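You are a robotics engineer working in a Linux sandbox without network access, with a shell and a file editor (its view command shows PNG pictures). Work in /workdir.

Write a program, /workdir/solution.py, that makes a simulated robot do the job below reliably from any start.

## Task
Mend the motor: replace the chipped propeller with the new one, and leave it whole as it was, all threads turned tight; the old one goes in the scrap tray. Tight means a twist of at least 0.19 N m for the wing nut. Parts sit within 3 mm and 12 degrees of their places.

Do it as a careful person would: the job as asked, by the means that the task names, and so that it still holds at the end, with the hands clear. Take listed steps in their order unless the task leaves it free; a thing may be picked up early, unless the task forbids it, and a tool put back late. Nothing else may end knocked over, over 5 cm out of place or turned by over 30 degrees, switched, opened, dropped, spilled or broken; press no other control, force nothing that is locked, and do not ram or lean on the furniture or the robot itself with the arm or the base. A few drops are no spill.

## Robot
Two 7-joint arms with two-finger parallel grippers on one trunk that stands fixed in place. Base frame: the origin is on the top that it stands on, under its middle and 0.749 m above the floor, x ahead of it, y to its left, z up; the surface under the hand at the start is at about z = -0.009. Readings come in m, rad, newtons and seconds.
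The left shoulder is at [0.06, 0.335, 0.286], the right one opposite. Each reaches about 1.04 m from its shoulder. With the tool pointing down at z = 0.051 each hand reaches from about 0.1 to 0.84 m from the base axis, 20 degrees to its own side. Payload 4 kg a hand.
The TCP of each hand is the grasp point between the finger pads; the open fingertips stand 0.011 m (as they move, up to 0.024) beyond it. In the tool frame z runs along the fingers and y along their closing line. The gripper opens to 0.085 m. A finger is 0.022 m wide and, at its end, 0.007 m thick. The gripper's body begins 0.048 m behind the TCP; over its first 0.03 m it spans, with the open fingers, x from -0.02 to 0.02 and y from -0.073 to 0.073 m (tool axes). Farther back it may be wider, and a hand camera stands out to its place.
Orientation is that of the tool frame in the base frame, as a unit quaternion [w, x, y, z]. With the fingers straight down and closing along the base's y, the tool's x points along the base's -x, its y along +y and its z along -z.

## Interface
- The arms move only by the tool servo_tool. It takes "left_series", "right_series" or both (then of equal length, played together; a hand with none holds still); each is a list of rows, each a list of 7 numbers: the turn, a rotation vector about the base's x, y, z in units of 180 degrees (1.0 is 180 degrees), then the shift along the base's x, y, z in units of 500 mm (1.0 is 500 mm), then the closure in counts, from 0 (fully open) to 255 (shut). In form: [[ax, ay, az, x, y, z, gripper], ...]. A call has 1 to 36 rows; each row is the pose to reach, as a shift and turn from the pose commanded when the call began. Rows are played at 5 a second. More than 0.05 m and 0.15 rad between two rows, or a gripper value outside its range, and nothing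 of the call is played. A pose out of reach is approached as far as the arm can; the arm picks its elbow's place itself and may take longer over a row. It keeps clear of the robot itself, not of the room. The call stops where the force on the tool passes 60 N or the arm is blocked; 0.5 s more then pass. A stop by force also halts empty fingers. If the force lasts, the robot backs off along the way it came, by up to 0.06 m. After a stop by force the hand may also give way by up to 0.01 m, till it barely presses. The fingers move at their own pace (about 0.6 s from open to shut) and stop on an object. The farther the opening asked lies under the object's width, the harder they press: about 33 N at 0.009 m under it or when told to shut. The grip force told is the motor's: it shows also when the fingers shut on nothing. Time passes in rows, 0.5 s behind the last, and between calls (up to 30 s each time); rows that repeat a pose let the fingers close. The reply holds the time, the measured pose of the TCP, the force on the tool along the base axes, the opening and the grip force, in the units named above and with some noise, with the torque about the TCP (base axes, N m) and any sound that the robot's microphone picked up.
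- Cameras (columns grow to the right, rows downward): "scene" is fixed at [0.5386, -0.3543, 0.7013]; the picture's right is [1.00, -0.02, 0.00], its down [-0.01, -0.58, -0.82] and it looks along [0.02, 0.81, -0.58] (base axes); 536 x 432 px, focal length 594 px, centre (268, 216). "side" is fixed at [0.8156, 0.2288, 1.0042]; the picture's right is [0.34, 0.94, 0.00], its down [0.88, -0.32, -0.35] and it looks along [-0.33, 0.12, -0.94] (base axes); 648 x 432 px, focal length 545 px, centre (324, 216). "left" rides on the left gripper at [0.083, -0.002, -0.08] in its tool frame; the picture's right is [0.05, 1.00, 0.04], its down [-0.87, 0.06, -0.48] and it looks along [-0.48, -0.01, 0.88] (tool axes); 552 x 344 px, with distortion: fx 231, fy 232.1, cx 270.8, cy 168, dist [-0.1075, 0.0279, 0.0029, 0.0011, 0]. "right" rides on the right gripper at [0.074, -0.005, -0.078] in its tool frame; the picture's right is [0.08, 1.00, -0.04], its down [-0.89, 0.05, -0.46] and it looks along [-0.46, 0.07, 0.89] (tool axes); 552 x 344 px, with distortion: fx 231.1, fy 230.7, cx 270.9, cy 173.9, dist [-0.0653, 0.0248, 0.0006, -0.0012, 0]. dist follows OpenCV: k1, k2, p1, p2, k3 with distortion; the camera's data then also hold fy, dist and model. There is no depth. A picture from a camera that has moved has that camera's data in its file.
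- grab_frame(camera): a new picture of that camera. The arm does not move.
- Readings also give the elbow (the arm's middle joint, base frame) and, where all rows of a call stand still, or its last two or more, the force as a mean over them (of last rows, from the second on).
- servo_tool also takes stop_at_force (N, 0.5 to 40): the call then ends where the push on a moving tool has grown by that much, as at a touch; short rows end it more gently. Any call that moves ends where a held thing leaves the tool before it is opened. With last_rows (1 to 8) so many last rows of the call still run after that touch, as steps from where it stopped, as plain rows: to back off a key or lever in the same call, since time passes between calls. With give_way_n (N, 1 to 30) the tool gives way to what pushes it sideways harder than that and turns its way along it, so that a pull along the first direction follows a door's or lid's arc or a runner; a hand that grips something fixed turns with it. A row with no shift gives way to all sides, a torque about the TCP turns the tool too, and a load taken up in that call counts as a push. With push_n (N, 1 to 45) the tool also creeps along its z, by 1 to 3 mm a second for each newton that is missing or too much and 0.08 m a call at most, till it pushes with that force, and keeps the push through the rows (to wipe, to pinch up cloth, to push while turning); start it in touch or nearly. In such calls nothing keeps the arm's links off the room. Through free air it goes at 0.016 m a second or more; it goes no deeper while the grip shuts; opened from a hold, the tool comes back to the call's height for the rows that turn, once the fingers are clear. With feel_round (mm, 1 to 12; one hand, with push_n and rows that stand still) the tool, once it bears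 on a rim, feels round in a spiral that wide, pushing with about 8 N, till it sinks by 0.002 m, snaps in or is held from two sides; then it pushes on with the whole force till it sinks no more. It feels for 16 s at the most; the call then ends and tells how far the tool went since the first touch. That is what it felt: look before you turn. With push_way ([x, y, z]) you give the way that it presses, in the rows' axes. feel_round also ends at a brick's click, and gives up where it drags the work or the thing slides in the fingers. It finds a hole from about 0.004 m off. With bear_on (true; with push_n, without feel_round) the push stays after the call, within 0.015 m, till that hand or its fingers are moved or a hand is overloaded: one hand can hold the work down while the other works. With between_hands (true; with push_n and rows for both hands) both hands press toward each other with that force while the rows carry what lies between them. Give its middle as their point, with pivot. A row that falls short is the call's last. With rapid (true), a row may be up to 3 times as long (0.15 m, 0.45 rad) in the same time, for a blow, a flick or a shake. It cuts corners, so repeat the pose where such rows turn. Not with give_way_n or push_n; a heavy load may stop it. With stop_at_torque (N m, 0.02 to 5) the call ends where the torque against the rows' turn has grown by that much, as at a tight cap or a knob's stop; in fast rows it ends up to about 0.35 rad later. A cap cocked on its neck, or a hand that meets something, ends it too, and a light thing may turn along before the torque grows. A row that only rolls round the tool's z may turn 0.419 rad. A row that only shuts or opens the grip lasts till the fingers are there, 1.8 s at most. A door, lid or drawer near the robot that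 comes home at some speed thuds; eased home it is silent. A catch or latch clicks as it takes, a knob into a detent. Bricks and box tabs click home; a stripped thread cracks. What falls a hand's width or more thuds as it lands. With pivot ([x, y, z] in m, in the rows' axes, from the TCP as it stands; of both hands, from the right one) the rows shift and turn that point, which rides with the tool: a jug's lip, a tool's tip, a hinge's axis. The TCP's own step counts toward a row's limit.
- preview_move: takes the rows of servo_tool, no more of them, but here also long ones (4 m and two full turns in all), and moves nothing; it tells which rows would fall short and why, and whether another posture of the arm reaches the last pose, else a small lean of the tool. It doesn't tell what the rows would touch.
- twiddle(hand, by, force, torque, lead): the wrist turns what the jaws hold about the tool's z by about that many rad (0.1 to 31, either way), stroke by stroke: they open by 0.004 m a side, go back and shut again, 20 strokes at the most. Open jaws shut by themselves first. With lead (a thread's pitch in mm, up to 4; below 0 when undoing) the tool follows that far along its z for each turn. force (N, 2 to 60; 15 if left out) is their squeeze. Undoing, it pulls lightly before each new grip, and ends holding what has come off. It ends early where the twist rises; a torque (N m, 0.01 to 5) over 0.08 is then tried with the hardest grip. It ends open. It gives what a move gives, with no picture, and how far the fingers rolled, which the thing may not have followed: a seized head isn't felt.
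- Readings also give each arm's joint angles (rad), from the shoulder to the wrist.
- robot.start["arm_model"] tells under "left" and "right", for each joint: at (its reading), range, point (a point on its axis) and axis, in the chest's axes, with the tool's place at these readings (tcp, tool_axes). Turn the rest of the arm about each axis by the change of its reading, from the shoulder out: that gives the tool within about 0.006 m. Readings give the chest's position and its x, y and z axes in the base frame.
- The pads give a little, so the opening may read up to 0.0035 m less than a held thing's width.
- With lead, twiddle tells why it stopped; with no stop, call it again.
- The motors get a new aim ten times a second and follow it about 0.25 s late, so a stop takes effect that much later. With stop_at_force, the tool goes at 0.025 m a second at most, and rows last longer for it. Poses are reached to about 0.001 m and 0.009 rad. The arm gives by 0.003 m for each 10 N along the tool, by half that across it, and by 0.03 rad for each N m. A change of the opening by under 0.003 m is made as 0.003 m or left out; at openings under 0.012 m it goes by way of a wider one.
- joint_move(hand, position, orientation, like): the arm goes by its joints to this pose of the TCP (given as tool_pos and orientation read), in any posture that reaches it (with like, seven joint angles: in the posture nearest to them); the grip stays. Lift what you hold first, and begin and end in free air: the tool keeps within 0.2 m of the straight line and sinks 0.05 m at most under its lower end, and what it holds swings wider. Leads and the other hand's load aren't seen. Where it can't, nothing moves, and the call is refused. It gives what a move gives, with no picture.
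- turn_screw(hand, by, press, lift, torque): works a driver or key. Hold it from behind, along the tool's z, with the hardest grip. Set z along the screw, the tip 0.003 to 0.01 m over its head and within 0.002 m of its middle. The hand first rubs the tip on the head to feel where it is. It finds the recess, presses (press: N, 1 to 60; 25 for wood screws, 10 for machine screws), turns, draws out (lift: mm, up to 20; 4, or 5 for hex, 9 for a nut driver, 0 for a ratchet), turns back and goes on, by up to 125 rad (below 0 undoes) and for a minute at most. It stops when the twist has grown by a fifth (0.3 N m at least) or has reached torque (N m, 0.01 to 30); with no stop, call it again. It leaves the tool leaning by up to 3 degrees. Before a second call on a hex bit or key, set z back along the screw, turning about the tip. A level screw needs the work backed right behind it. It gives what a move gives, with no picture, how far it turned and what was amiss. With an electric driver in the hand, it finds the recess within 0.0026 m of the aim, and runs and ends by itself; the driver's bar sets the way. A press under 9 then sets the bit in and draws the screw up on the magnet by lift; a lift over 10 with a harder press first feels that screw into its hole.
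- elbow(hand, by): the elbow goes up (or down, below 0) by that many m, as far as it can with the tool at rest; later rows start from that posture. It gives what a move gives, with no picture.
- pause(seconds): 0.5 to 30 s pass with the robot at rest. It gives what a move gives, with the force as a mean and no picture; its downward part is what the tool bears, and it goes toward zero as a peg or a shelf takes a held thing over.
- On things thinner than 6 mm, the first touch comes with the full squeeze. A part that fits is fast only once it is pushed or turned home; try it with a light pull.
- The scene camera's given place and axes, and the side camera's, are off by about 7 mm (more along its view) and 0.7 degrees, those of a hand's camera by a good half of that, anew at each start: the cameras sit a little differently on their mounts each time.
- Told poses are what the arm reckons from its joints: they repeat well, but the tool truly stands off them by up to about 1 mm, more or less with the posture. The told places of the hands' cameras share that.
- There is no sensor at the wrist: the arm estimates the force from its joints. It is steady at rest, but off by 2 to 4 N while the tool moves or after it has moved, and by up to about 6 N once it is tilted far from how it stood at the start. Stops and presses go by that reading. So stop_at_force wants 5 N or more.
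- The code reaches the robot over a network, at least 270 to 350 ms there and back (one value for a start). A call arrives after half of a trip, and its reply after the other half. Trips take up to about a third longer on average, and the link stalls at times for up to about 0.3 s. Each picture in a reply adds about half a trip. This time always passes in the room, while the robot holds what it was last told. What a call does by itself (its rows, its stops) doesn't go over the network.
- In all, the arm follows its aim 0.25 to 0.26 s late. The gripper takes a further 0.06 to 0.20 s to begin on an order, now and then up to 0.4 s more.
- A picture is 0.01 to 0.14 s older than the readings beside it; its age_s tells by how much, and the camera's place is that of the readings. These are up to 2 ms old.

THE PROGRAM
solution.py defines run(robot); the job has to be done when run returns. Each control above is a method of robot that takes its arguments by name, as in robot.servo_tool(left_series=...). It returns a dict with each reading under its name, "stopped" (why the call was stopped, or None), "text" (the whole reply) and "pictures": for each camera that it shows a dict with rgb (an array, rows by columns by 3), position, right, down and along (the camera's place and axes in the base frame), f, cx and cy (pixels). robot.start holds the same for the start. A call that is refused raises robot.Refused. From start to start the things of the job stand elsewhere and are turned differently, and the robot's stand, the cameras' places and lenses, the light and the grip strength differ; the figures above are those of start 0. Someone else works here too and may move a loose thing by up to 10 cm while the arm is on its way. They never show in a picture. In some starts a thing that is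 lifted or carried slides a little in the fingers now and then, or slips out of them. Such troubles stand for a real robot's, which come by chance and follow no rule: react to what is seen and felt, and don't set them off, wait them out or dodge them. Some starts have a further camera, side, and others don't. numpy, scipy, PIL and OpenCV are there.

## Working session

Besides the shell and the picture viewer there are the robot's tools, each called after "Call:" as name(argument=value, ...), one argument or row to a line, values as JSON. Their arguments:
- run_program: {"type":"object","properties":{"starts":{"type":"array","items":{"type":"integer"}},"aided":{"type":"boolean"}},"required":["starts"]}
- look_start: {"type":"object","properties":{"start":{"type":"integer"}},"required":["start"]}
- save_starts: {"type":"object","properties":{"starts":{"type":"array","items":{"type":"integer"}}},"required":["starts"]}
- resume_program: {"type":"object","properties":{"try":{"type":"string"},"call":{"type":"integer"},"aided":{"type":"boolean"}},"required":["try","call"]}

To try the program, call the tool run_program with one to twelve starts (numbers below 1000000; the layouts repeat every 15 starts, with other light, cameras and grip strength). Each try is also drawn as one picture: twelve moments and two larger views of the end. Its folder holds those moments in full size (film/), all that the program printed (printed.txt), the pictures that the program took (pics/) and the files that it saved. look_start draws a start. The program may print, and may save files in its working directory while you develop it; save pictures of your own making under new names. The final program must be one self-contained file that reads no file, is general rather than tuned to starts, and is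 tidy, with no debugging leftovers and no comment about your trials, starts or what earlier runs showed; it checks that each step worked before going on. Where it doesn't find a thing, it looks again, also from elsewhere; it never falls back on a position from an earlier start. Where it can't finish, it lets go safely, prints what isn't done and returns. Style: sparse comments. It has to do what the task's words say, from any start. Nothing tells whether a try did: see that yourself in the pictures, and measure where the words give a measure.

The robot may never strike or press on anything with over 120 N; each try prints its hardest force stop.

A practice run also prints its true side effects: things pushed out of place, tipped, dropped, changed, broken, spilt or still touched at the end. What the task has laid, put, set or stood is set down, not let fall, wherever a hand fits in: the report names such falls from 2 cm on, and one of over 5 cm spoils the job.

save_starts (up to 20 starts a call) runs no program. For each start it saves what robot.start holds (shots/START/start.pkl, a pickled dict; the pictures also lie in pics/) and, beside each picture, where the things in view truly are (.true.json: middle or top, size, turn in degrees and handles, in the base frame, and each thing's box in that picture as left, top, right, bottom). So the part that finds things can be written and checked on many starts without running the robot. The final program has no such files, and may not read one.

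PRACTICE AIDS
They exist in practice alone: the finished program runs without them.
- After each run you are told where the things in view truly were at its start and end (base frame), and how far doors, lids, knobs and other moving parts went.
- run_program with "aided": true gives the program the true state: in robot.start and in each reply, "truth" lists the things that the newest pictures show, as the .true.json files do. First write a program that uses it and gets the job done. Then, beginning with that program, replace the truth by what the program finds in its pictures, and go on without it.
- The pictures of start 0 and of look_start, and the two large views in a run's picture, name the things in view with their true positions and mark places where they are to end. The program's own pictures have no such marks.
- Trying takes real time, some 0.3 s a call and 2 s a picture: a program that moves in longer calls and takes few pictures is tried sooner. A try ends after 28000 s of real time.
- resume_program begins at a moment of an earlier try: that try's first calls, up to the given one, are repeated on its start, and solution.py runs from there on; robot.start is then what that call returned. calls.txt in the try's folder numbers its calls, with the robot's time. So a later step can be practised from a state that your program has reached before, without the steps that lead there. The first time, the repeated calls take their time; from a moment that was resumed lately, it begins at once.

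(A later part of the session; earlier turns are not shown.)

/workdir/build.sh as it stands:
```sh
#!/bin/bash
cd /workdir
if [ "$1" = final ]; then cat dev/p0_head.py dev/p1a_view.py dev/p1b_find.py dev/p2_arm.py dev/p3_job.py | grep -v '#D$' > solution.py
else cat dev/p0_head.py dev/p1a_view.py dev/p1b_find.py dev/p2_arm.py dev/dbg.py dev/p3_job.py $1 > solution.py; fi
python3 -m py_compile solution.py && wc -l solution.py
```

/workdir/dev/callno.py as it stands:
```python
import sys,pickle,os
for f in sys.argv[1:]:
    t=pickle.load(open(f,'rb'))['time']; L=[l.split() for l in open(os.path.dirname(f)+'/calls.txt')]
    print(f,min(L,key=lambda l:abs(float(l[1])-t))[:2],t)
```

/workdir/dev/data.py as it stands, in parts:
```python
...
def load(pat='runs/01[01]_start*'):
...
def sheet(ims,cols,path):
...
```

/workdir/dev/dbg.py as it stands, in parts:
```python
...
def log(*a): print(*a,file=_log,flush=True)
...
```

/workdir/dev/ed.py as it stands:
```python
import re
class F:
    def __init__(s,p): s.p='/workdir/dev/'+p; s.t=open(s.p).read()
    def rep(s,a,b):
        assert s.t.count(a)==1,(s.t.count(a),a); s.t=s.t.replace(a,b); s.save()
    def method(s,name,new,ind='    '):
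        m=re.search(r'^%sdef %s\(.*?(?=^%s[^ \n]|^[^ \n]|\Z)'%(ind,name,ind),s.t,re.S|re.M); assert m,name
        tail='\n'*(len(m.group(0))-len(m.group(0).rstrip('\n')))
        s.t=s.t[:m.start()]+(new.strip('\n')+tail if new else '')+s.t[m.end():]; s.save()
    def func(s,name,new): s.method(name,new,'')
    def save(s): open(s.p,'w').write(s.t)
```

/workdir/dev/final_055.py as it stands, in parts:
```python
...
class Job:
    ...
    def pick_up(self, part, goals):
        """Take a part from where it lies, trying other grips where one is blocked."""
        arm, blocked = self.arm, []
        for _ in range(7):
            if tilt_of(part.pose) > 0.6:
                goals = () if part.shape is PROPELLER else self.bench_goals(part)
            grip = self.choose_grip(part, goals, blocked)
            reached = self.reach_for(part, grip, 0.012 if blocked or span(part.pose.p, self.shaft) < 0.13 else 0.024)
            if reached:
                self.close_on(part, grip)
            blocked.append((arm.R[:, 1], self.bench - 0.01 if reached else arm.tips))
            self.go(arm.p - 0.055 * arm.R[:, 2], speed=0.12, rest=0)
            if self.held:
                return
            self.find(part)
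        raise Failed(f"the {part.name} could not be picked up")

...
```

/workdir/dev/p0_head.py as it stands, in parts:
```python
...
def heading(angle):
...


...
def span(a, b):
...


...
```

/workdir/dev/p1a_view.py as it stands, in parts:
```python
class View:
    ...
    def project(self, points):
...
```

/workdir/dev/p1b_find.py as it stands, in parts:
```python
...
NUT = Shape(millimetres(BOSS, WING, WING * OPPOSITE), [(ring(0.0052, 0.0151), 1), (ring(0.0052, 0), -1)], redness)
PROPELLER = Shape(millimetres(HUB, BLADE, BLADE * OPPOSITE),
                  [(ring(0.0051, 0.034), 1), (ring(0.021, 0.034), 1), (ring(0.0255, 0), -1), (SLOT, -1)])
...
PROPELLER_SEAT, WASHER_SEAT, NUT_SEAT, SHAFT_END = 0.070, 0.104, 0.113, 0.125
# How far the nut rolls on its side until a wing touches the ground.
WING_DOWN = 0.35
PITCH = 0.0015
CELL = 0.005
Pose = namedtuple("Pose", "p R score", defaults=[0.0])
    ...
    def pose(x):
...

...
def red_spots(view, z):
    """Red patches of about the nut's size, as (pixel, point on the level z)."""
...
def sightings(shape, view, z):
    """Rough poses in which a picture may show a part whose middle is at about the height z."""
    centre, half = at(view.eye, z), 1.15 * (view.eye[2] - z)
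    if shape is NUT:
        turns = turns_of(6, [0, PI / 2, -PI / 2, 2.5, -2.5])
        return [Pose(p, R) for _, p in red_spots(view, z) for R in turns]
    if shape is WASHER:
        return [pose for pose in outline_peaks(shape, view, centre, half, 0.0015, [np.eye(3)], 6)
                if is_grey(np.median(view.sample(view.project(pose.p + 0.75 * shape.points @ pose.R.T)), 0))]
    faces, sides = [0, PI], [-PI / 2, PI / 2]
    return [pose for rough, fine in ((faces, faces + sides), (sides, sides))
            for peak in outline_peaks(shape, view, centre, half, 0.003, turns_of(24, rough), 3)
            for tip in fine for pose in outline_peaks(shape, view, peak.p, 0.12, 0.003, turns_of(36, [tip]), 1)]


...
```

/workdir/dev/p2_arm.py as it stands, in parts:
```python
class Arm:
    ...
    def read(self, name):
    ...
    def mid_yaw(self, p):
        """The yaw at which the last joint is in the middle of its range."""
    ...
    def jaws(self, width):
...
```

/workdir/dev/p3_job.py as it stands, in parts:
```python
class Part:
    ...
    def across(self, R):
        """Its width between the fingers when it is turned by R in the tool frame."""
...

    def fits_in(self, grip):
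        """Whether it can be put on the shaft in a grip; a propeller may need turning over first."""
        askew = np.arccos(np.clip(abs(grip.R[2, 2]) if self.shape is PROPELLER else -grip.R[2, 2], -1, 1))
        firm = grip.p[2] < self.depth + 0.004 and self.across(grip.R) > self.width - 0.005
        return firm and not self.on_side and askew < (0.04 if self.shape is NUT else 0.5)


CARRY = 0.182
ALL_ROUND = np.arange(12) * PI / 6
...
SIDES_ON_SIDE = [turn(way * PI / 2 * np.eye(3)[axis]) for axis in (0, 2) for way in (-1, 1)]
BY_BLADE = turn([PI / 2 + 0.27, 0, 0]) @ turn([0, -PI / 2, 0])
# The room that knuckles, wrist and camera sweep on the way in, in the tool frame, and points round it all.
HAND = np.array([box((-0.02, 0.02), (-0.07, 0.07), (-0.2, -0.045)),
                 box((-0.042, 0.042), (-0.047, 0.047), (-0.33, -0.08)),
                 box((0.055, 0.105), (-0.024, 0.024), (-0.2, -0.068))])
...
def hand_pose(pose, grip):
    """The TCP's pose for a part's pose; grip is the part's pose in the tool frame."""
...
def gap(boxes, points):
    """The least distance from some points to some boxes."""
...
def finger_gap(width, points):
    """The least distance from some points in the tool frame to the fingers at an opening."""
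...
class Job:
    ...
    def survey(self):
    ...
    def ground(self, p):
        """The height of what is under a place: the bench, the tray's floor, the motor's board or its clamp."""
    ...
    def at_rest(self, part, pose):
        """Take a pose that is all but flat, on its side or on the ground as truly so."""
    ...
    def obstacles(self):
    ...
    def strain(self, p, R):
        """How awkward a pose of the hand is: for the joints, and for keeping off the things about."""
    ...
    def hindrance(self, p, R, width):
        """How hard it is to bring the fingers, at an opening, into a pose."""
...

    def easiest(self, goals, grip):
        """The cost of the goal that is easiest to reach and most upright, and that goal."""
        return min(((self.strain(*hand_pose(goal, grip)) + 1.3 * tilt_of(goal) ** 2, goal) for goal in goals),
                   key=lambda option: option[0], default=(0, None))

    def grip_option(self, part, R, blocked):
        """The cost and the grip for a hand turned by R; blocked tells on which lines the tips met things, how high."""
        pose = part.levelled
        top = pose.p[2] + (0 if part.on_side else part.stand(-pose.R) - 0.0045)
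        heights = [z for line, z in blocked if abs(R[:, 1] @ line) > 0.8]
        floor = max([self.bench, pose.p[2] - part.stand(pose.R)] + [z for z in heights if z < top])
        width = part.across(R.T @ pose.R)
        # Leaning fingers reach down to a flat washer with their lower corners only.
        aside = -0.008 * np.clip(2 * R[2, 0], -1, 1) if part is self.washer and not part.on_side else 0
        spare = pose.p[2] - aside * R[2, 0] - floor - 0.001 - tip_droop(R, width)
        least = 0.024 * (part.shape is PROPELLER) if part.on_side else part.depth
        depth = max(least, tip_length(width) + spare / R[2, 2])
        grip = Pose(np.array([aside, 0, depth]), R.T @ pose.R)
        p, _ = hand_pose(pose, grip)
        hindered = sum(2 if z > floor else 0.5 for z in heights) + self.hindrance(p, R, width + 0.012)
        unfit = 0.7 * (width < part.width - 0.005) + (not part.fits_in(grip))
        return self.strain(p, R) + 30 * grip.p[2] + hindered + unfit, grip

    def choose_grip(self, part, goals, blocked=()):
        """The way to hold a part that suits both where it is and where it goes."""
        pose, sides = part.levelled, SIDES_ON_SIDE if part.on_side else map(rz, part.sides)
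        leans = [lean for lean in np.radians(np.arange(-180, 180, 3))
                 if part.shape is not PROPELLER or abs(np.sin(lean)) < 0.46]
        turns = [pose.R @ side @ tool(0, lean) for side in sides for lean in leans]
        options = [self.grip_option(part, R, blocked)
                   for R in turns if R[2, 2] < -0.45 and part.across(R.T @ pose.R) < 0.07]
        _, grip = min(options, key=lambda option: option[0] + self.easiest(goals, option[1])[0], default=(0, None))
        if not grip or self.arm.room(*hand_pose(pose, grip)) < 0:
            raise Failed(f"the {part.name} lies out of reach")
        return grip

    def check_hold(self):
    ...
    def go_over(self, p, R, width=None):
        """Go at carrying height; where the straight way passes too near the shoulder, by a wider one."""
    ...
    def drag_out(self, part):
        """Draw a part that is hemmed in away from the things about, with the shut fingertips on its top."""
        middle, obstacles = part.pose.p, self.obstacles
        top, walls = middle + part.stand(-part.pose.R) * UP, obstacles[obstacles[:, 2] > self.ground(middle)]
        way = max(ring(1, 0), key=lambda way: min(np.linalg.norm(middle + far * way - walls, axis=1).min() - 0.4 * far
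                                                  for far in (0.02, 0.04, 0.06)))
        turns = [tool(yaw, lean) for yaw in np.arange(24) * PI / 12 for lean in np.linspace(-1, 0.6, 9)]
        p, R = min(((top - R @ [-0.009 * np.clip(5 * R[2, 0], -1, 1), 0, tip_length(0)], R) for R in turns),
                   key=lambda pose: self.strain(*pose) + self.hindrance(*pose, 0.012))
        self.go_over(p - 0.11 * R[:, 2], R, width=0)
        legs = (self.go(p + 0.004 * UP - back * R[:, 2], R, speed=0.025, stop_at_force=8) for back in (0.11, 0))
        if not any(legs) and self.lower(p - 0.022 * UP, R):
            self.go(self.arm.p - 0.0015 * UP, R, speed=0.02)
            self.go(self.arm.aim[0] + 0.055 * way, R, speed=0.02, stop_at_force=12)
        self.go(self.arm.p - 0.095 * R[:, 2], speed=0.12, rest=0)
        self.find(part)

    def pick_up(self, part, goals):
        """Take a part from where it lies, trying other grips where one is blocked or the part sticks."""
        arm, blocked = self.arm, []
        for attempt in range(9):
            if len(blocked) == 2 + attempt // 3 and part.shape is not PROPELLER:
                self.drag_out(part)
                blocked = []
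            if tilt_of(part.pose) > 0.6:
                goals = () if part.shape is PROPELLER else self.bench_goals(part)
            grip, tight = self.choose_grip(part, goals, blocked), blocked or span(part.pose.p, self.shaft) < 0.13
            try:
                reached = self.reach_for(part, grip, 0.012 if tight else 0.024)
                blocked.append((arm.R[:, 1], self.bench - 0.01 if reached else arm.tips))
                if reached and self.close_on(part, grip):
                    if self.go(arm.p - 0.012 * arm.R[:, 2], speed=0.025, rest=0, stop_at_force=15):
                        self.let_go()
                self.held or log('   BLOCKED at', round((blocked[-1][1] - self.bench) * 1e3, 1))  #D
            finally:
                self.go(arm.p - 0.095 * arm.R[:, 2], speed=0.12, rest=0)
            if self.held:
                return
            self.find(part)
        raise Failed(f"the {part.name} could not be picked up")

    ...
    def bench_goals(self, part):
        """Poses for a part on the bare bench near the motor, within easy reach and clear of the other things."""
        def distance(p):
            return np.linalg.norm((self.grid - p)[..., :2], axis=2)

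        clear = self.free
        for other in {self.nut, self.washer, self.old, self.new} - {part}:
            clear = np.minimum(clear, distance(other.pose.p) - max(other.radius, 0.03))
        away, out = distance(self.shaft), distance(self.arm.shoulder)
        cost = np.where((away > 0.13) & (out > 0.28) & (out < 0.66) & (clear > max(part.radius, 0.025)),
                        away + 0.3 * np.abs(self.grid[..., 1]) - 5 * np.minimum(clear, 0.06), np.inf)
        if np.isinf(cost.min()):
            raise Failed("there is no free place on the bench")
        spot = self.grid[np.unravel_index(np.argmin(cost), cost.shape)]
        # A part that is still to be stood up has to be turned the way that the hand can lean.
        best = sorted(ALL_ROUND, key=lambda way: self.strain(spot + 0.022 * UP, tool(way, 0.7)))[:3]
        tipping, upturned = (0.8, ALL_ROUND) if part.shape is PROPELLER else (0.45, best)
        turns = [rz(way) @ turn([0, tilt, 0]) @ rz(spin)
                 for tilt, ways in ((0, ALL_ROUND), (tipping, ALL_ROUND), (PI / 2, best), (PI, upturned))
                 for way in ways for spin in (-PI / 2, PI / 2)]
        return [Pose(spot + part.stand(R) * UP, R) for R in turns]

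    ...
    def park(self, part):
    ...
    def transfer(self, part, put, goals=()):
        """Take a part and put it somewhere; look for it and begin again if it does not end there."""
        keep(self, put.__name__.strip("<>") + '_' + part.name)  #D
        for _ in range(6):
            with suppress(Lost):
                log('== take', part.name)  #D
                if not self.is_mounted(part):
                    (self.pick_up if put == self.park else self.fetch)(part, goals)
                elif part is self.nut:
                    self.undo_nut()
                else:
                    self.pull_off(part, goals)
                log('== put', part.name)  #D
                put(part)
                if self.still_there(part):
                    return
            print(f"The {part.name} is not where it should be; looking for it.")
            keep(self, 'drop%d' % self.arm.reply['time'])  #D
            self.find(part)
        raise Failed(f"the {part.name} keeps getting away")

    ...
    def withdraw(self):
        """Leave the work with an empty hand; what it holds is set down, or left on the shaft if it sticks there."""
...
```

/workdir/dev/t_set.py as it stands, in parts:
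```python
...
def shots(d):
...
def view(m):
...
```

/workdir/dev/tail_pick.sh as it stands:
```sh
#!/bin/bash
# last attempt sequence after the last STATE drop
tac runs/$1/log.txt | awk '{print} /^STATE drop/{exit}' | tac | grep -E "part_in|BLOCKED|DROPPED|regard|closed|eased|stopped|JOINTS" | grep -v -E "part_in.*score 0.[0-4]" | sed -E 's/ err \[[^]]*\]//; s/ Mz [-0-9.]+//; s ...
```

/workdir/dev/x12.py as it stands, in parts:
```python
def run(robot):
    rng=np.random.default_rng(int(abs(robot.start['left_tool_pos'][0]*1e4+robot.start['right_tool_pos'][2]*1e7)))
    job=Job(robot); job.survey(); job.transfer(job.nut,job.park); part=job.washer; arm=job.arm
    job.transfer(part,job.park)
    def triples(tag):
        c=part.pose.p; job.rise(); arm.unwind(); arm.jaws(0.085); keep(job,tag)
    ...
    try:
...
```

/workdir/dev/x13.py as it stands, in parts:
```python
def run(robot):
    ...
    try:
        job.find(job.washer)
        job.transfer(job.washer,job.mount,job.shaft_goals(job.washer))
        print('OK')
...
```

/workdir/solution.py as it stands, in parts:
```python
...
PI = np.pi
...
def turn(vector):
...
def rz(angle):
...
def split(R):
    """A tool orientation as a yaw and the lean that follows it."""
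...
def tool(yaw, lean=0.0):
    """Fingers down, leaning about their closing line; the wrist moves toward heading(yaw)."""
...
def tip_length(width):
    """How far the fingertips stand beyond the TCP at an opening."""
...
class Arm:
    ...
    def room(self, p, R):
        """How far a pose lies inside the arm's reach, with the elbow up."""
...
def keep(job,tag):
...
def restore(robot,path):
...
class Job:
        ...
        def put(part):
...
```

```bash
cd /workdir && cat > dev/t_v2.py <<'EOF'
from t_set import *
ims=[]
for d,ks in [('104_start524',(38,41,78,79)),('104_start531',(79,80,82,83)),('104_start526',None),('104_start528',None)]:
    M=shots('/workdir/runs/'+d)
    if ks is None:
        k=[int(k) for k in re.findall(r'^part_in wing nut #(\d+)',open('/workdir/runs/'+d+'/log.txt').read(),re.M)][-1]; ks=(k-3,k-2,k-1,k)
    for k in ks:
        v=view(M[k]); t=[m['T']['wing nut'] for m in M[:k+1] if 'wing nut' in m['T']][-1]
        o=np.round(v.project(np.array(t['centre']))).astype(int)-75
        ims.append(cv2.warpAffine(v.rgb,np.array([[2,0,-o[0]*2],[0,2,-o[1]*2]],float),(300,300),flags=cv2.INTER_CUBIC)[40:260])
sheet(ims,4,'/tmp/o.png')
EOF
python3 dev/t_v2.py; for s in 526 528; do echo == $s; dev/tail_pick.sh 104_start$s 26; done
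```

```text
== 526
part_in wing nut #186 [0.2108 0.449  0.0236] yaw 44.3 tilt 82.8 score 0.53  tilt 143
part_in wing nut #189 [0.5154 0.3718 0.0065] yaw 63.4 tilt 27.9 score 0.62  tilt 143
part_in wing nut #189 [0.512  0.3726 0.0032] yaw 66.1 tilt 145.3 score 0.73  tilt 143
   reach p [0.4813 0.3849 0.1028] yaw 159.2 lean [ -8.1 -20.8] F [-0.1  2.8  1.5] open 0.0564 STOP force on the tool changed by as much
   BLOCKED at 88.2
part_in wing nut #193 [0.5126 0.3729 0.0023] yaw 64.6 tilt 143.3 score 0.55  tilt 143
   go p [0.433  0.4325 0.176 ] yaw 68.7 lean [-31.4 -41. ] F [-1.2  2.3 -0.5] open 0.0326 STOP arm was blocked (upper arm on something 
   go p [0.4235 0.4308 0.1892] yaw 66.9 lean [-32.4 -40.3] F [0.5 1.1 0.5] open 0.0326 STOP arm was blocked (upper arm on something out
== 528
part_in wing nut #118 [0.553  0.4708 0.005 ] yaw 144.7 tilt 143.3 score 0.82  tilt 143
   reach p [0.5611 0.4803 0.0377] yaw -128.7 lean [-16.1  12.5] F [-0.3 -0.2  2.9] open 0.0564 STOP force on the tool changed by as muc
   BLOCKED at 20.5
part_in wing nut #123 [0.5532 0.4709 0.005 ] yaw 144.9 tilt 143.1 score 0.82  tilt 143
   reach p [0.5601 0.48   0.036 ] yaw -119.9 lean [-17.3   9.5] F [-0.9 -0.5  2.3] open 0.0564 STOP force on the tool changed by as muc
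   BLOCKED at 18.8
part_in wing nut #128 [0.553  0.4709 0.0071] yaw 144.8 tilt 9.5 score 0.58  tilt 143
part_in wing nut #128 [0.553  0.4708 0.0049] yaw 144.6 tilt 143.7 score 0.83  tilt 143
   go p [0.5536 0.472  0.0452] yaw -119.7 lean [-19.7  12.1] F [-1.6 -0.2  1.5] open 0.0 STOP force on the tool changed by as much as w
part_in wing nut #131 [0.5479 0.4747 0.0049] yaw 144.0 tilt 143.5 score 0.82  tilt 143
   reach p [0.5559 0.4851 0.0378] yaw -127.4 lean [-16.1  12.9] F [-1.4 -0.9  1.8] open 0.0564 STOP force on the tool changed by as muc
   BLOCKED at 20.5
part_in wing nut #136 [0.5481 0.4748 0.0075] yaw 145.2 tilt 11.8 score 0.55  tilt 143
part_in wing nut #136 [0.5479 0.4746 0.0048] yaw 144.2 tilt 144.6 score 0.81  tilt 143
   reach p [0.5556 0.4835 0.0382] yaw -134.7 lean [-13.1  12.9] F [-1.   0.  -0.2] open 0.0564 STOP force on the tool changed by as muc
   BLOCKED at 21.3
part_in wing nut #141 [0.5481 0.4747 0.0075] yaw 145.0 tilt 11.8 score 0.57  tilt 143
part_in wing nut #141 [0.548  0.4747 0.0049] yaw 144.3 tilt 143.6 score 0.82  tilt 143
   reach p [0.5554 0.4824 0.0385] yaw -134.7 lean [-12.5  12.6] F [-0.7 -0.1  4.6] open 0.0564 STOP force on the tool changed by as muc
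   BLOCKED at 21.6
part_in wing nut #146 [0.5488 0.4754 0.0024] yaw 138.1 tilt 13.8 score 0.51  tilt 143
part_in wing nut #146 [0.548  0.4745 0.0049] yaw 144.6 tilt 143.8 score 0.81  tilt 143
   go p [0.548  0.4755 0.0449] yaw -120.3 lean [-20.1  11.6] F [-1.7  0.2  0.6] open 0.0 STOP force on the tool changed by as much as w
part_in wing nut #149 [0.5488 0.4754 0.0028] yaw 137.1 tilt 14.1 score 0.50  tilt 143
part_in wing nut #149 [0.5479 0.4745 0.0049] yaw 144.3 tilt 144.0 score 0.82  tilt 143
   reach p [0.5567 0.4826 0.0381] yaw -143.6 lean [-10.4  14. ] F [-0.9 -1.5  1. ] open 0.0564 STOP force on the tool changed by as muc
```

View /tmp/o.png

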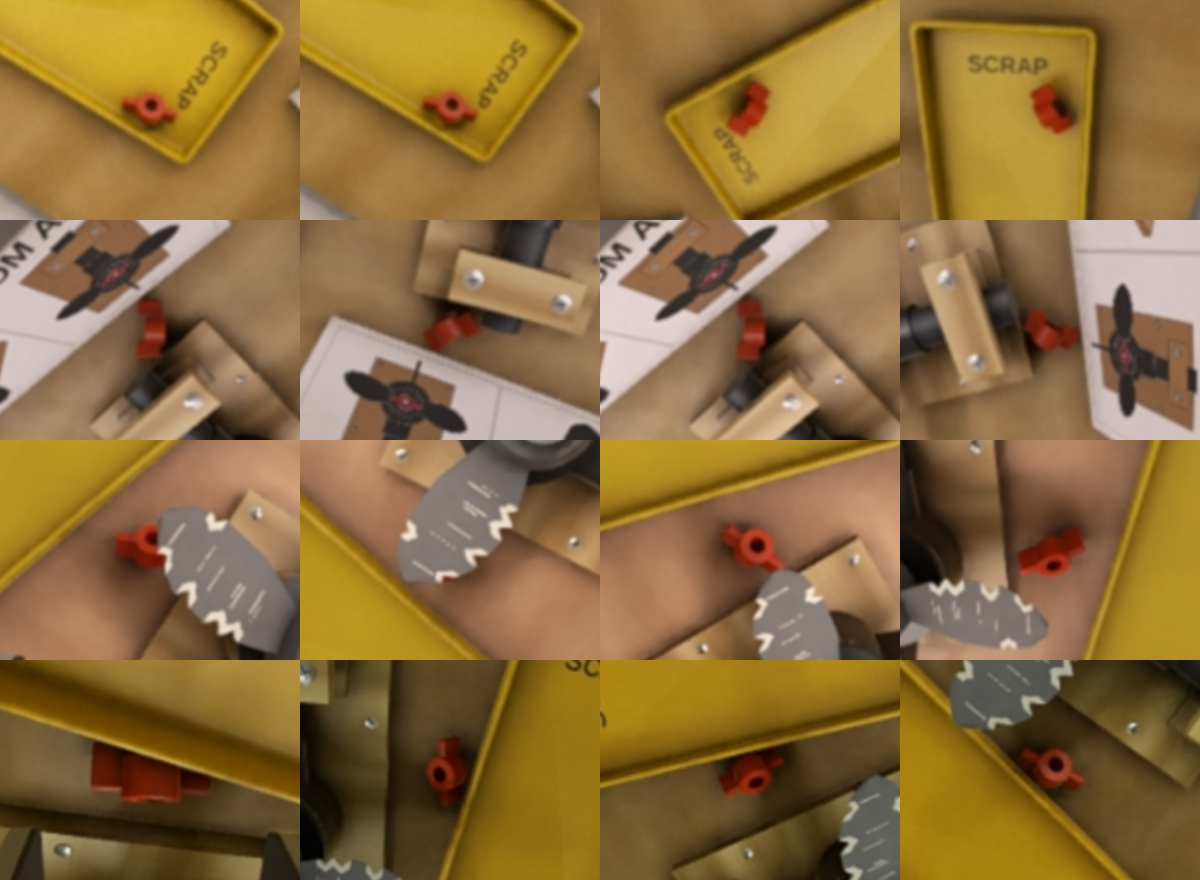

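```bash
cd /workdir/dev && cat > _e.py <<'EOF'
from ed import F
f=F('p3_job.py')
f.method('fits_in','''
    def fits_in(self, grip):
        """Whether it can be put on the shaft in a grip; a propeller may need turning over first."""
        askew = np.arccos(np.clip(abs(grip.R[2, 2]) if self.shape is PROPELLER else -grip.R[2, 2], -1, 1))
        firm = grip.p[2] < self.depth + 0.004 and self.across(grip.R) > self.width - 0.005
        square = askew < 0.04 and abs(grip.R[0, 0]) < 0.04 and abs(grip.p[0]) < 0.001
        return firm and not self.on_side and (square if self.shape is NUT else askew < 0.5)
''')
f.rep('''BY_BLADE = turn(''','''ANY_WAY = [tool(yaw, lean) for yaw in np.arange(24) * PI / 12 for lean in np.linspace(-1, 0.6, 9)]
BY_BLADE = turn(''')
f.rep('''        turns = [tool(yaw, lean) for yaw in np.arange(24) * PI / 12 for lean in np.linspace(-1, 0.6, 9)]
        p, R = min(((top - R @ [-0.009 * np.clip(5 * R[2, 0], -1, 1), 0, tip_length(0)], R) for R in turns),
''','''        p, R = min(((top - R @ [-0.009 * np.clip(5 * R[2, 0], -1, 1), 0, tip_length(0)], R) for R in ANY_WAY),
''')
f.rep('''    def grip_option(self, part, R, blocked):''','''    def grip_option(self, part, R, blocked, aside=0.0):''')
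f.rep('''        # Leaning fingers reach down to a flat washer with their lower corners only.
        aside = -0.008 * np.clip(2 * R[2, 0], -1, 1) if part is self.washer and not part.on_side else 0
''','''        unfit = 0.7 * (width < part.width - 0.005) + 60 * abs(aside)
        if part is self.washer and not part.on_side:
            # Leaning fingers reach down to a flat washer with their lower corners only.
            aside = -0.008 * np.clip(2 * R[2, 0], -1, 1)
''')
f.rep('''        unfit = 0.7 * (width < part.width - 0.005) + (not part.fits_in(grip))
        return self.strain(p, R) + 30 * grip.p[2] + hindered + unfit, grip
''','''        return self.strain(p, R) + 30 * grip.p[2] + hindered + unfit + (not part.fits_in(grip)), grip
''')
f.rep('''        if not grip or self.arm.room(*hand_pose(pose, grip)) < 0:
''','''        if part is self.nut and (blocked or self.is_awkward(*hand_pose(pose, grip), part.across(grip.R))):
            # A nut that is hemmed in is taken in any way that the fingers get round it.
            options = [self.grip_option(part, R, blocked, aside) for R in ANY_WAY for aside in (-0.006, 0, 0.006)]
            _, grip = min(options, key=lambda option: option[0])
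        if not grip or self.arm.room(*hand_pose(pose, grip)) < 0:
''')
f.rep('''    def easiest(self, goals, grip):''','''    def is_awkward(self, p, R, width):
        return abs(R[2, 1]) > 0.3 or self.hindrance(p, R, width + 0.012) > 2

    def easiest(self, goals, grip):''')
f.rep('''        tipping, upturned = (0.8, ALL_ROUND) if part.shape is PROPELLER else (0.45, best)
        turns = [rz(way) @ turn([0, tilt, 0]) @ rz(spin)
                 for tilt, ways in ((0, ALL_ROUND), (tipping, ALL_ROUND), (PI / 2, best), (PI, upturned))
                 for way in ways for spin in (-PI / 2, PI / 2)]
''','''        tilts = {0: ALL_ROUND, 0.8 if part.shape is PROPELLER else 0.45: ALL_ROUND, PI / 2: best}
        tilts.update({ON_WINGS: best, PI: best} if part is self.nut else {PI: ALL_ROUND})
        turns = [rz(way) @ turn([0, tilt, 0]) @ rz(spin)
                 for tilt, ways in tilts.items() for way in ways for spin in (-PI / 2, PI / 2)]
''')
f.rep('''        keep(self, put.__name__.strip("<>") + '_' + part.name)  #D
        for _ in range(6):''','''        keep(self, put.__name__.strip("<>") + '_' + part.name)  #D
        for _ in range(9):''')
g=F('p1b_find.py')
g.rep('''# How far the nut rolls on its side until a wing touches the ground.
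WING_DOWN = 0.35
''','''# How far the nut rolls on its side until a wing is down, and its tilt when it leans on both wings.
WING_DOWN, ON_WINGS = 0.35, 2.5
''')
g.rep('[0, PI / 2, -PI / 2, 2.5, -2.5]','[0, PI / 2, -PI / 2, ON_WINGS, -ON_WINGS]')
EOF
python3 _e.py; cd ..; sed 's/job.find(job.washer)/job.find(job.nut)/; s/job.transfer(job.washer,job.mount,job.shaft_goals(job.washer))/job.transfer(job.nut,lambda part:job.park(part))/' dev/x13.py > dev/x15.py; ./build.sh dev/x15.py; cat > dev/t_g2.py <<'EOF'
import sys,os,time,glob
os.makedirs('/tmp/w',exist_ok=True); os.chdir('/tmp/w')
exec(open('/workdir/solution.py').read())
class Rb: start=pickle.load(open('/workdir/shots/0/start.pkl','rb'))
def case(d,p,yaw,tilt):
  for sg in (1,-1):
    job=restore(Rb,sorted(glob.glob('/workdir/runs/%s/state_drop*'%d))[0]); part=job.nut
    part.pose=job.at_rest(part,Pose(np.array(p),rz(np.radians(yaw))@turn([sg*np.radians(tilt),0,0])))
    t=time.time(); g=job.choose_grip(part,job.bench_goals(part)); t=time.time()-t
    q,Q=hand_pose(part.levelled,g); y,l=split(Q)
    x,yy,_=(g.p+NUT.points@g.R.T).T; yy=yy[abs(x)<0.012]
    print(d,'%.1fs'%t,'grip',(g.p*1e3).round(1),'yaw %.0f'%np.degrees(y),'lean',np.degrees(l[:2]).round(),'strain %.2f'%job.strain(q,Q),'w %.1f'%(part.across(g.R)*1e3),(yy.min()*1e3).round(1),(yy.max()*1e3).round(1),'fgap %.1f'%(1e3*finger_gap(part.across(g.R)+0.012,(job.obstacles-q)@Q)),'hgap %.1f'%(1e3*gap(HAND,(job.obstacles-q)@Q)))
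case('104_start524',[0.6295,0.6299,0.0065],160,140)
case('104_start524',[0.6365,0.6134,0.0071],-6,90)
case('104_start531',[0.3571,-0.63,0.0106],135.7,90)
case('104_start526',[0.512,0.3726,0.0032],66,144)
case('104_start528',[0.553,0.4708,0.005],144.7,143)
case('104_start528',[0.548,0.4747,0.005],144.7,143)
EOF
python3 dev/t_g2.py; for s in 524 531 526 528; do python3 dev/callno.py runs/104_start$s/state_$(grep -o "STATE drop[0-9]*" runs/104_start$s/log.txt | tail -1 | cut -d' ' -f2).pkl; done
```

```text
1627 solution.py
104_start524 1.1s grip [ 0.   0.  13.3] yaw -110 lean [-5.  2.] strain 0.08 w 43.6 -21.8 21.8 fgap 1.3 hgap 50.1
104_start524 1.2s grip [ 0.   0.  19.4] yaw -110 lean [ 41. -15.] strain 0.72 w 43.6 -21.8 21.8 fgap 3.4 hgap 19.7
104_start524 1.3s grip [ 0.   0.  18.3] yaw -96 lean [42. -4.] strain 1.07 w 43.6 -21.8 21.8 fgap 3.3 hgap 11.1
104_start524 1.3s grip [ 0.   0.  12.9] yaw -96 lean [-6.  1.] strain 0.11 w 43.6 -21.8 21.8 fgap 2.5 hgap 47.1
104_start531 1.5s grip [ 0.   0.  12.1] yaw -0 lean [ 0. -0.] strain 1.46 w 41.4 -19.5 21.9 fgap 10.8 hgap 14.3
104_start531 1.5s grip [ 0.   0.  12.1] yaw -0 lean [-0.  0.] strain 1.46 w 41.4 -21.9 19.5 fgap 10.8 hgap 14.3
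104_start526 1.2s grip [-6.   0.  19.5] yaw -165 lean [-6. 22.] strain 1.08 w 41.2 -20.0 21.2 fgap 5.3 hgap 7.0
104_start526 1.2s grip [-6.   0.  19.5] yaw -165 lean [-6. 22.] strain 1.08 w 41.2 -21.2 13.8 fgap 5.3 hgap 7.0
104_start528 1.3s grip [ 0.   0.  14.9] yaw 90 lean [-11.  -0.] strain 0.66 w 42.4 -21.8 20.6 fgap 4.1 hgap 10.6
104_start528 1.3s grip [ 0.   0.  14.9] yaw 90 lean [-11.   0.] strain 0.66 w 42.4 -20.6 21.8 fgap 4.1 hgap 10.6
104_start528 1.3s grip [-6.   0.  12.9] yaw -90 lean [ 0. -0.] strain 0.58 w 42.4 -20.6 21.3 fgap 4.5 hgap 9.8
104_start528 1.3s grip [-6.   0.  12.9] yaw -90 lean [-0.  0.] strain 0.58 w 42.4 -21.8 13.6 fgap 4.5 hgap 9.8
runs/104_start524/state_drop269.pkl ['128', '269.4'] 269.4
runs/104_start531/state_drop623.pkl ['275', '623.4'] 623.4
runs/104_start526/state_drop1635.pkl ['603', '1635.6'] 1635.6
runs/104_start528/state_drop1112.pkl ['466', '1112.5'] 1112.5
```

```bash
cd /workdir/dev && cat > _e.py <<'EOF'
from ed import F
f=F('p3_job.py')
f.rep("self.hindrance(p, R, width + 0.012) > 2","self.hindrance(p, R, width + 0.012) > 0.6")
f.rep('''            grip, tight = self.choose_grip(part, goals, blocked), blocked or span(part.pose.p, self.shaft) < 0.13
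''','''            grip = self.choose_grip(part, goals, blocked)
            tight = blocked or span(self.obstacles.T, part.pose.p).min() < 0.055
''')
EOF
python3 _e.py; cd ..; ./build.sh dev/x15.py
```

```text
1628 solution.py
```

Call:
resume_program(
  try="104_start524",
  call=128,
  aided=true,
)

```text
start 524: the program ran to its end; ended at 484 s after 96 calls; force stops 0; side effects: none; picture: runs/105_start524/film.png
truly, at the start (base frame, m): new propeller middle [0.305, 0.239, 0.01], turned 150.0 degrees; zinc anode washer middle [0.523, 0.398, 0.101], turned 44.0 degrees; wing nut middle [0.523, 0.398, 0.117], turned 44.0 degrees; chipped propeller middle [0.523, 0.398, 0.08], turned 44.0 degrees; scrap tray top [0.664, 0.549, -0.004], turned 52.0 degrees; leaflet middle [0.288, 0.587, 0.125], turned 35.0 degrees; scrap tray middle [0.664, 0.549, 0.004], turned 52.0 degrees
truly, at the end (base frame, m): new propeller middle [0.305, 0.239, 0.01], turned 150.0 degrees; zinc anode washer middle [0.523, 0.398, 0.101], turned 44.0 degrees; wing nut middle [0.524, 0.238, 0.003], turned -90.0 degrees; chipped propeller middle [0.523, 0.398, 0.08], turned 45.0 degrees; scrap tray top [0.664, 0.549, -0.004], turned 52.0 degrees
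/workdir/runs/104_start524/state_drop269.pkl 0.02
OK
```

Call:
resume_program(
  try="104_start531",
  call=275,
  aided=true,
)

```text
start 531: the program ran to its end; ended at 1063 s after 170 calls; force stops 0; side effects: none; picture: runs/106_start531/film.png
truly, at the start (base frame, m): new propeller middle [0.244, -0.323, 0.016], turned 113.0 degrees; zinc anode washer middle [0.209, -0.601, 0.108], turned -88.0 degrees; wing nut middle [0.209, -0.601, 0.126], turned -119.0 degrees; chipped propeller middle [0.209, -0.601, 0.086], turned -88.0 degrees; scrap tray top [0.214, -0.81, 0.002], turned -96.0 degrees; yellow plug middle [0.396, -0.124, 0.007], turned -134.0 degrees; scrap tray middle [0.214, -0.81, 0.01], turned -96.0 degrees
truly, at the end (base frame, m): new propeller middle [0.247, -0.317, 0.016], turned 127.0 degrees; zinc anode washer middle [0.209, -0.601, 0.108], turned -88.0 degrees; wing nut middle [0.325, -0.309, 0.01], turned 174.0 degrees; chipped propeller middle [0.209, -0.601, 0.086], turned -88.0 degrees; scrap tray top [0.214, -0.81, 0.002], turned -96.0 degrees; yellow plug middle [0.396, -0.124, 0.007], turned -134.0 degrees
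/workdir/runs/104_start531/state_drop623.pkl 0.04
The wing nut is not where it should be; looking for it.
The wing nut is not where it should be; looking for it.
The wing nut is not where it should be; looking for it.
The wing nut is not where it should be; looking for it.
FAILED the arm cannot reach
```

Call:
resume_program(
  try="104_start526",
  call=603,
  aided=true,
)

```text
start 526: the program ran to its end; ended at 1955 s after 135 calls; force stops 0; side effects: none; picture: runs/107_start526/film.png
truly, at the start (base frame, m): new propeller middle [0.288, 0.158, 0.009], turned -179.0 degrees; zinc anode washer middle [0.444, 0.307, 0.1], turned 44.0 degrees; wing nut middle [0.444, 0.307, 0.117], turned -48.0 degrees; chipped propeller middle [0.444, 0.307, 0.079], turned 44.0 degrees; scrap tray top [0.601, 0.43, -0.005], turned 26.0 degrees; leaflet middle [0.257, 0.589, 0.124], turned 49.0 degrees; scrap tray middle [0.601, 0.43, 0.003], turned 26.0 degrees
truly, at the end (base frame, m): new propeller middle [0.288, 0.158, 0.009], turned -179.0 degrees; zinc anode washer middle [0.445, 0.307, 0.1], turned 39.0 degrees; wing nut middle [0.45, 0.147, 0.002], turned 60.0 degrees; chipped propeller middle [0.445, 0.308, 0.079], turned 39.0 degrees; scrap tray top [0.601, 0.431, -0.005], turned 26.0 degrees; scrap tray middle [0.601, 0.431, 0.003], turned 26.0 degrees
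/workdir/runs/104_start526/state_drop1635.pkl 0.03
OK
```

Call:
resume_program(
  try="104_start528",
  call=466,
  aided=true,
)

```text
start 528: the program ran to its end; ended at 1595 s after 192 calls; force stops 0; side effects: none; picture: runs/108_start528/film.png
truly, at the start (base frame, m): new propeller middle [0.281, 0.29, 0.011], turned -41.0 degrees; zinc anode washer middle [0.5, 0.37, 0.103], turned 44.0 degrees; wing nut middle [0.5, 0.37, 0.118], turned 44.0 degrees; chipped propeller middle [0.5, 0.37, 0.081], turned 44.0 degrees; scrap tray top [0.621, 0.512, -0.002], turned 33.0 degrees; leaflet middle [0.36, 0.656, 0.127], turned 31.0 degrees; scrap tray middle [0.621, 0.512, 0.005], turned 33.0 degrees
truly, at the end (base frame, m): new propeller middle [0.284, 0.296, 0.011], turned -21.0 degrees; zinc anode washer middle [0.501, 0.37, 0.103], turned 38.0 degrees; wing nut middle [0.5, 0.21, 0.005], turned -120.0 degrees; chipped propeller middle [0.501, 0.37, 0.081], turned 40.0 degrees; scrap tray top [0.626, 0.515, -0.002], turned 34.0 degrees; scrap tray middle [0.626, 0.515, 0.005], turned 34.0 degrees
/workdir/runs/104_start528/state_drop1112.pkl 0.02
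OK
```

```bash
cd /workdir && cat > dev/brief.sh <<'EOF'
#!/bin/bash
grep -E "== |part_in|again|BLOCKED|DROPPED|regard|closed|stopped|JOINTS|spot|reach\b.*out of" runs/$1/log.txt | grep -v -E "part_in.*score 0.[0-4]" | sed -E 's/ err \[[^]]*\]//; s/ Mz [-0-9.]+//; s/stopped in row [0-9]+ \([a-z ]+\): the /STOP /; s/ roll [-0-9.]+//; s/ t=[0-9.]+//; s/wing nut //' | cut -c1-135
EOF
chmod +x dev/brief.sh; dev/brief.sh 106_start531; tail -8 runs/106_start531/log.txt | cut -c1-220
```

```text
part_in #2 [ 0.3577 -0.6302  0.0106] yaw 135.6 tilt 90.0 score 0.60 ERR [ 0.7 -1.2  1.6] yaw 0.6 tilt 90
== take wing nut
again #3 [ 0.3579 -0.6304  0.0106] yaw 138.0 tilt 90.0 score 0.53 ERR [ 0.9 -1.4  1.6] yaw 3.0 tilt 90
again #4 [ 0.3577 -0.6301  0.0106] yaw 138.8 tilt 90.0 score 0.39 ERR [ 0.7 -1.1  1.6] yaw 3.8 tilt 90
again #5 [ 0.3574 -0.6294  0.0106] yaw 136.9 tilt 90.0 score 0.13 ERR [ 0.4 -0.4  1.6] yaw 1.9 tilt 90
part_in #8 [ 0.3575 -0.6301  0.0106] yaw 134.4 tilt 90.0 score 0.66 ERR [ 0.5 -1.1  1.6] yaw -0.6 tilt 90
== take wing nut
again #9 [ 0.3575 -0.63    0.0106] yaw 136.5 tilt 90.0 score 0.62 ERR [ 0.5 -1.   1.6] yaw 1.5 tilt 90
again #10 [ 0.3573 -0.6297  0.0106] yaw 137.3 tilt 90.0 score 0.40 ERR [ 0.3 -0.7  1.6] yaw 2.3 tilt 90
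again #11 [ 0.3581 -0.63    0.0106] yaw 140.3 tilt 90.0 score 0.14 ERR [ 1.1 -1.   1.6] yaw 5.3 tilt 90
   eased p [ 0.3575 -0.6293  0.0231] yaw 2.9 lean [-0.1  0.1] F [0.6 0.4 0. ] open 0.042 STOP held thing left the tool; the commanded p
   closed p [ 0.3576 -0.6294  0.0232] yaw 2.9 lean [-0.1  0.1] F [0.3 0.6 0.8] open 0.0208  
   BLOCKED at -10.0
part_in #14 [ 0.3479 -0.6294  0.0106] yaw -3.2 tilt 90.0 score 0.62 ERR [ 0.9 -0.4  0.6] yaw -0.2 tilt 91
again #15 [ 0.3464 -0.6289  0.0106] yaw -6.2 tilt 90.0 score 0.49 ERR [-0.6  0.1  0.6] yaw -3.2 tilt 91
again #16 [ 0.3465 -0.629   0.0106] yaw -4.5 tilt 90.0 score 0.33 ERR [-0.5 -0.   0.6] yaw -1.5 tilt 91
again #17 [ 0.3426 -0.6271  0.0106] yaw -7.9 tilt 90.0 score 0.04 ERR [-4.4  1.9  0.6] yaw -4.9 tilt 91
part_in #20 [ 0.346  -0.6293  0.0106] yaw -3.7 tilt 90.0 score 0.51 ERR [-1.  -0.3  0.6] yaw -0.7 tilt 91
part_in #23 [ 0.3494 -0.6296  0.0106] yaw 174.9 tilt 90.0 score 0.58 ERR [ 2.4 -0.6  0.6] yaw -2.1 tilt 91
== take wing nut
again #24 [ 0.3522 -0.6294  0.0106] yaw 176.3 tilt 90.0 score 0.62 ERR [ 5.2 -0.4  0.6] yaw -0.7 tilt 91
again #25 [ 0.35   -0.6293  0.0106] yaw 175.6 tilt 90.0 score 0.35 ERR [ 3.  -0.3  0.6] yaw -1.4 tilt 91
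again #26 [ 0.3545 -0.6269  0.0106] yaw 174.9 tilt 90.0 score 0.12 ERR [7.5 2.1 0.6] yaw -2.1 tilt 91
   closed p [ 0.3581 -0.6294  0.0244] yaw 1.1 lean [-0.1  0.1] F [ 0.6 -0.6  0.5] open 0.0208  
spot [ 0.329 -0.471 -0.   ] clear 0.06 valid 1.0 0.0
regard #28 [ 0.3245 -0.4712  0.0432] yaw 176.8 tilt 93.9 score 0.83 ERR [ 1.5 -0.2 -0.8] yaw -1.2 tilt 92
   go p [ 0.335  -0.472   0.0278] yaw 7.7 lean [  3.8 -16.1] F [-0.1  0.3  0.4] open 0.0208 STOP force on the tool changed by as much a
again #29 [ 0.3234 -0.4701  0.0106] yaw -179.6 tilt 90.0 score 0.70 ERR [0.4 0.9 1.6] yaw 0.4 tilt 90
again #30 [ 0.3233 -0.4702  0.0106] yaw -178.3 tilt 90.0 score 0.78 ERR [0.3 0.8 1.6] yaw 1.7 tilt 90
again #31 [ 0.3231 -0.4707  0.0106] yaw -179.4 tilt 90.0 score 0.72 ERR [0.1 0.3 1.6] yaw 0.6 tilt 90
   closed p [ 0.323  -0.4644  0.0254] yaw -89.4 lean [-24.   -0.1] F [1.  1.1 0.5] open 0.0432  
spot [ 0.329 -0.471 -0.   ] clear 0.06 valid 0.024793388429752067 0.024793388429752067
regard #33 [ 0.3292 -0.4726  0.0478] yaw -17.8 tilt 26.0 score 0.76 ERR [ 0.2  0.4 -0.2] yaw 0.2 tilt 26
regard #34 [ 0.3329 -0.4705  0.0408] yaw -10.4 tilt 26.2 score 0.84 ERR [-0.1  0.5 -1.2] yaw 0.6 tilt 26
   go p [ 0.3311 -0.4596  0.1818] yaw 97.5 lean [-39.2  -6.2] F [ 0.2  0.4 -1.9] open 0.0 STOP held thing left the tool; the commanded 
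   DROPPED p [ 0.3311 -0.4596  0.1818] yaw 97.5 lean [-39.2  -6.2] F [ 0.2  0.4 -1.9] open 0.0 STOP held thing left the tool; the comma
part_in #37 [ 0.3429 -0.3854  0.0106] yaw 131.1 tilt 90.0 score 0.72 ERR [ 0.9 -0.4  1.6] yaw 0.1 tilt 90
== take wing nut
again #38 [ 0.3425 -0.3857  0.0106] yaw 130.7 tilt 90.0 score 0.71 ERR [ 0.5 -0.7  1.6] yaw -0.3 tilt 90
again #39 [ 0.3425 -0.3852  0.0106] yaw 131.4 tilt 90.0 score 0.73 ERR [ 0.5 -0.2  1.6] yaw 0.4 tilt 90
again #40 [ 0.3421 -0.3851  0.0106] yaw 131.2 tilt 90.0 score 0.80 ERR [ 0.1 -0.1  1.6] yaw 0.2 tilt 90
   closed p [ 0.342  -0.3853  0.0224] yaw 41.2 lean [0.1 0.1] F [-0.2  0.1  0.4] open 0.0432  
spot [ 0.329 -0.471 -0.   ] clear 0.06 valid 1.0 0.0
regard #42 [ 0.3282 -0.4712  0.0458] yaw 169.8 tilt 90.0 score 0.64 ERR [ 0.2 -0.2  1.8] yaw -10.2 tilt 90
   go p [ 0.3263 -0.4715  0.0246] yaw 100.4 lean [ 0.1 -7.4] F [0.5 0.4 1.4] open 0.0432 STOP force on the tool changed by as much as w
again #43 [ 0.3296 -0.4725  0.0106] yaw -166.7 tilt 90.0 score 0.73 ERR [0.6 0.5 1.6] yaw -0.7 tilt 90
again #44 [ 0.3291 -0.4725  0.0106] yaw -168.0 tilt 90.0 score 0.80 ERR [0.1 0.5 1.6] yaw -2.0 tilt 90
again #45 [ 0.3291 -0.4726  0.0106] yaw -167.8 tilt 90.0 score 0.70 ERR [0.1 0.4 1.6] yaw -1.8 tilt 90
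   closed p [ 0.3283 -0.4665  0.0251] yaw -78.0 lean [-23.4  -5.1] F [1.1 0.5 0.1] open 0.0432  
   go p [ 0.3289 -0.4613  0.1817] yaw 89.7 lean [-40.4   0.4] F [-0.3  0.7  0.2] open 0.0 STOP held thing left the tool; the commanded 
   DROPPED p [ 0.3289 -0.4613  0.1817] yaw 89.7 lean [-40.4   0.4] F [-0.3  0.7  0.2] open 0.0 STOP held thing left the tool; the comma
part_in #48 [ 0.3251 -0.3099  0.0131] yaw 172.3 tilt 19.1 score 0.66 ERR [ 0.1 -0.9  3.1] yaw -1.7 tilt 0
part_in #48 [0.354  0.2811 0.0106] yaw 71.2 tilt 90.0 score 0.68 ERR [ 29.  590.1   0.6] yaw 77.2 tilt 0
== take wing nut
== take wing nut
   go t=1054.3 p [0.3491 0.2013 0.2175] err [0. 0. 0.] yaw -83.6 roll 0.61 lean [-0.6 -1.2] F [-0.4 -0.3 -0.4] Mz -0.08 open 0.068  ['right hand out of reach, approached as far as the arm can: row 2 (row 2: the arm would
   go t=1055.4 p [0.3491 0.2013 0.2177] err [0. 0. 0.] yaw -83.6 roll 0.61 lean [-0.6 -1.2] F [-0.3 -0.2 -0.4] Mz -0.09 open 0.068  ['right hand out of reach, approached as far as the arm can: row 1 (row 1: the arm would
   go t=1056.5 p [0.3491 0.2013 0.2176] err [0. 0. 0.] yaw -83.6 roll 0.61 lean [-0.6 -1.2] F [-0.3 -0.2 -0.3] Mz -0.09 open 0.068  ['right hand out of reach, approached as far as the arm can: row 1 (row 1: the arm would
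   go t=1057.6 p [0.3491 0.2013 0.2176] err [0. 0. 0.] yaw -83.6 roll 0.61 lean [-0.6 -1.2] F [-0.3 -0.2 -0.4] Mz -0.09 open 0.068  ['right hand out of reach, approached as far as the arm can: row 1 (row 1: the arm would
   go t=1058.7 p [0.3492 0.2013 0.2176] err [0. 0. 0.] yaw -83.6 roll 0.61 lean [-0.6 -1.2] F [-0.3 -0.2 -0.5] Mz -0.1 open 0.068  ['right hand out of reach, approached as far as the arm can: row 1 (row 1: the arm would 
   go t=1059.7 p [0.3491 0.2013 0.2176] err [0. 0. 0.] yaw -83.6 roll 0.61 lean [-0.6 -1.2] F [-0.3 -0.2 -0.4] Mz -0.1 open 0.068  ['right hand out of reach, approached as far as the arm can: row 1 (row 1: the arm would 
   go t=1061.8 p [0.3465 0.2018 0.3128] err [-0.7 -0.5  0.2] yaw -83.6 roll 0.61 lean [-0.6 -1.2] F [ 0.4  0.1 -0.6] Mz -0.17 open 0.068  
```

```bash
cd /workdir && cat > dev/t_drop.py <<'EOF'
import glob,re,os
from collections import Counter,defaultdict
C=Counter(); W=defaultdict(list)
for d in sorted(glob.glob('runs/*')):
    if not os.path.exists(d+'/log.txt') or int(d[5:8])<81: continue
    last=None; held=None
    for l in open(d+'/log.txt'):
        m=re.match(r'again (wing nut|washer) #(\d+) .* tilt ([\d.]+) score',l)
        if m:
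            if held: C[held,'kept']+=1; held=None
            last=m
        elif l.startswith(('again','nut ','part_in')):
            if held: C[held,'kept']+=1; held=None
            last=None
        m=re.match(r'\s+closed .* lean \[\s*(\S+)\s+(\S+?)\s*\].* open ([\d.]+)',l)
        if m and last:
            lean=(float(m.group(1))**2+float(m.group(2))**2)**.5; t=float(last.group(3))
            held=(last.group(1),'flat' if t<20 else 'side' if t<120 else 'wings' if t<165 else 'down','lean' if lean>12 else 'up'); last=None
        if 'BLOCKED' in l: held=None
        if 'DROPPED' in l and held:
            k='slip' if 'left the tool' in l else 'kept'; C[held,k]+=1
            if k=='slip': W[held].append(d[5:].replace('start',''))
            held=None
for k in sorted({k[0] for k in C}): print(k,C[k,'kept'],C[k,'slip'],' '.join(W[k]))
EOF
python3 dev/t_drop.py
```

```text
('washer', 'flat', 'lean') 19 4 083_1001 095_1035 095_516 095_519
('washer', 'flat', 'up') 182 12 081_438 083_1019 085_451 085_451 085_457 086_465 091_478 091_478 092_490 093_499 093_503 095_515
('washer', 'side', 'lean') 10 2 103_526 103_531
('washer', 'side', 'up') 4 1 101_429
('wing nut', 'down', 'lean') 3 0 
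('wing nut', 'down', 'up') 7 0 
('wing nut', 'flat', 'lean') 12 0 
('wing nut', 'flat', 'up') 307 11 081_435 081_448 085_454 086_468 091_474 093_498 093_499 093_503 093_503 095_1035 103_526
('wing nut', 'side', 'lean') 44 6 093_503 103_524 103_531 104_528 106_531 106_531
('wing nut', 'side', 'up') 19 1 103_531
('wing nut', 'wings', 'lean') 4 0 
('wing nut', 'wings', 'up') 1 0 
```

```bash
cd /workdir/dev && cat > _e.py <<'EOF'
from ed import F
g=F('p1b_find.py')
g.rep('''        return [Pose(p, R) for _, p in red_spots(view, z) for R in turns]''','''        return [Pose(p, R) for _, p in red_spots(view, z) if span(p, centre) < 1.3 * half for R in turns]''')
EOF
python3 _e.py; cd ..; cat > dev/x14.py <<'EOF'
def run(robot):
    rng=np.random.default_rng(int(abs(robot.start['left_tool_pos'][0]*1e4+robot.start['right_tool_pos'][2]*1e7)))
    job=Job(robot); job.survey(); job.transfer(job.nut,job.park); part=job.nut
    def toss(part):
        a=rng.uniform(0,2*PI)
        p=job.shaft+rng.uniform(0.02,0.10)*heading(a); R=tool(job.arm.mid_yaw(p))
        job.go_over(p,R)
        job.arm.jaws(part.width+0.004); job.arm.jaws(part.width+0.01); job.arm.jaws(0); job.check_hold()
    import io,contextlib
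    for k,part in enumerate([job.nut,job.washer]*2+[job.nut]):
        n=[0]
        def put(part):
            n[0]+=1
            return toss(part) if n[0]<=1 else job.park(part)
        try:
            with contextlib.redirect_stdout(io.StringIO()): job.transfer(part,put)
            print('OK',end=' ')
        except Failed as e:
            print('END',e); break
    job.withdraw()
EOF
./build.sh dev/x14.py
```

```text
1633 solution.py
```

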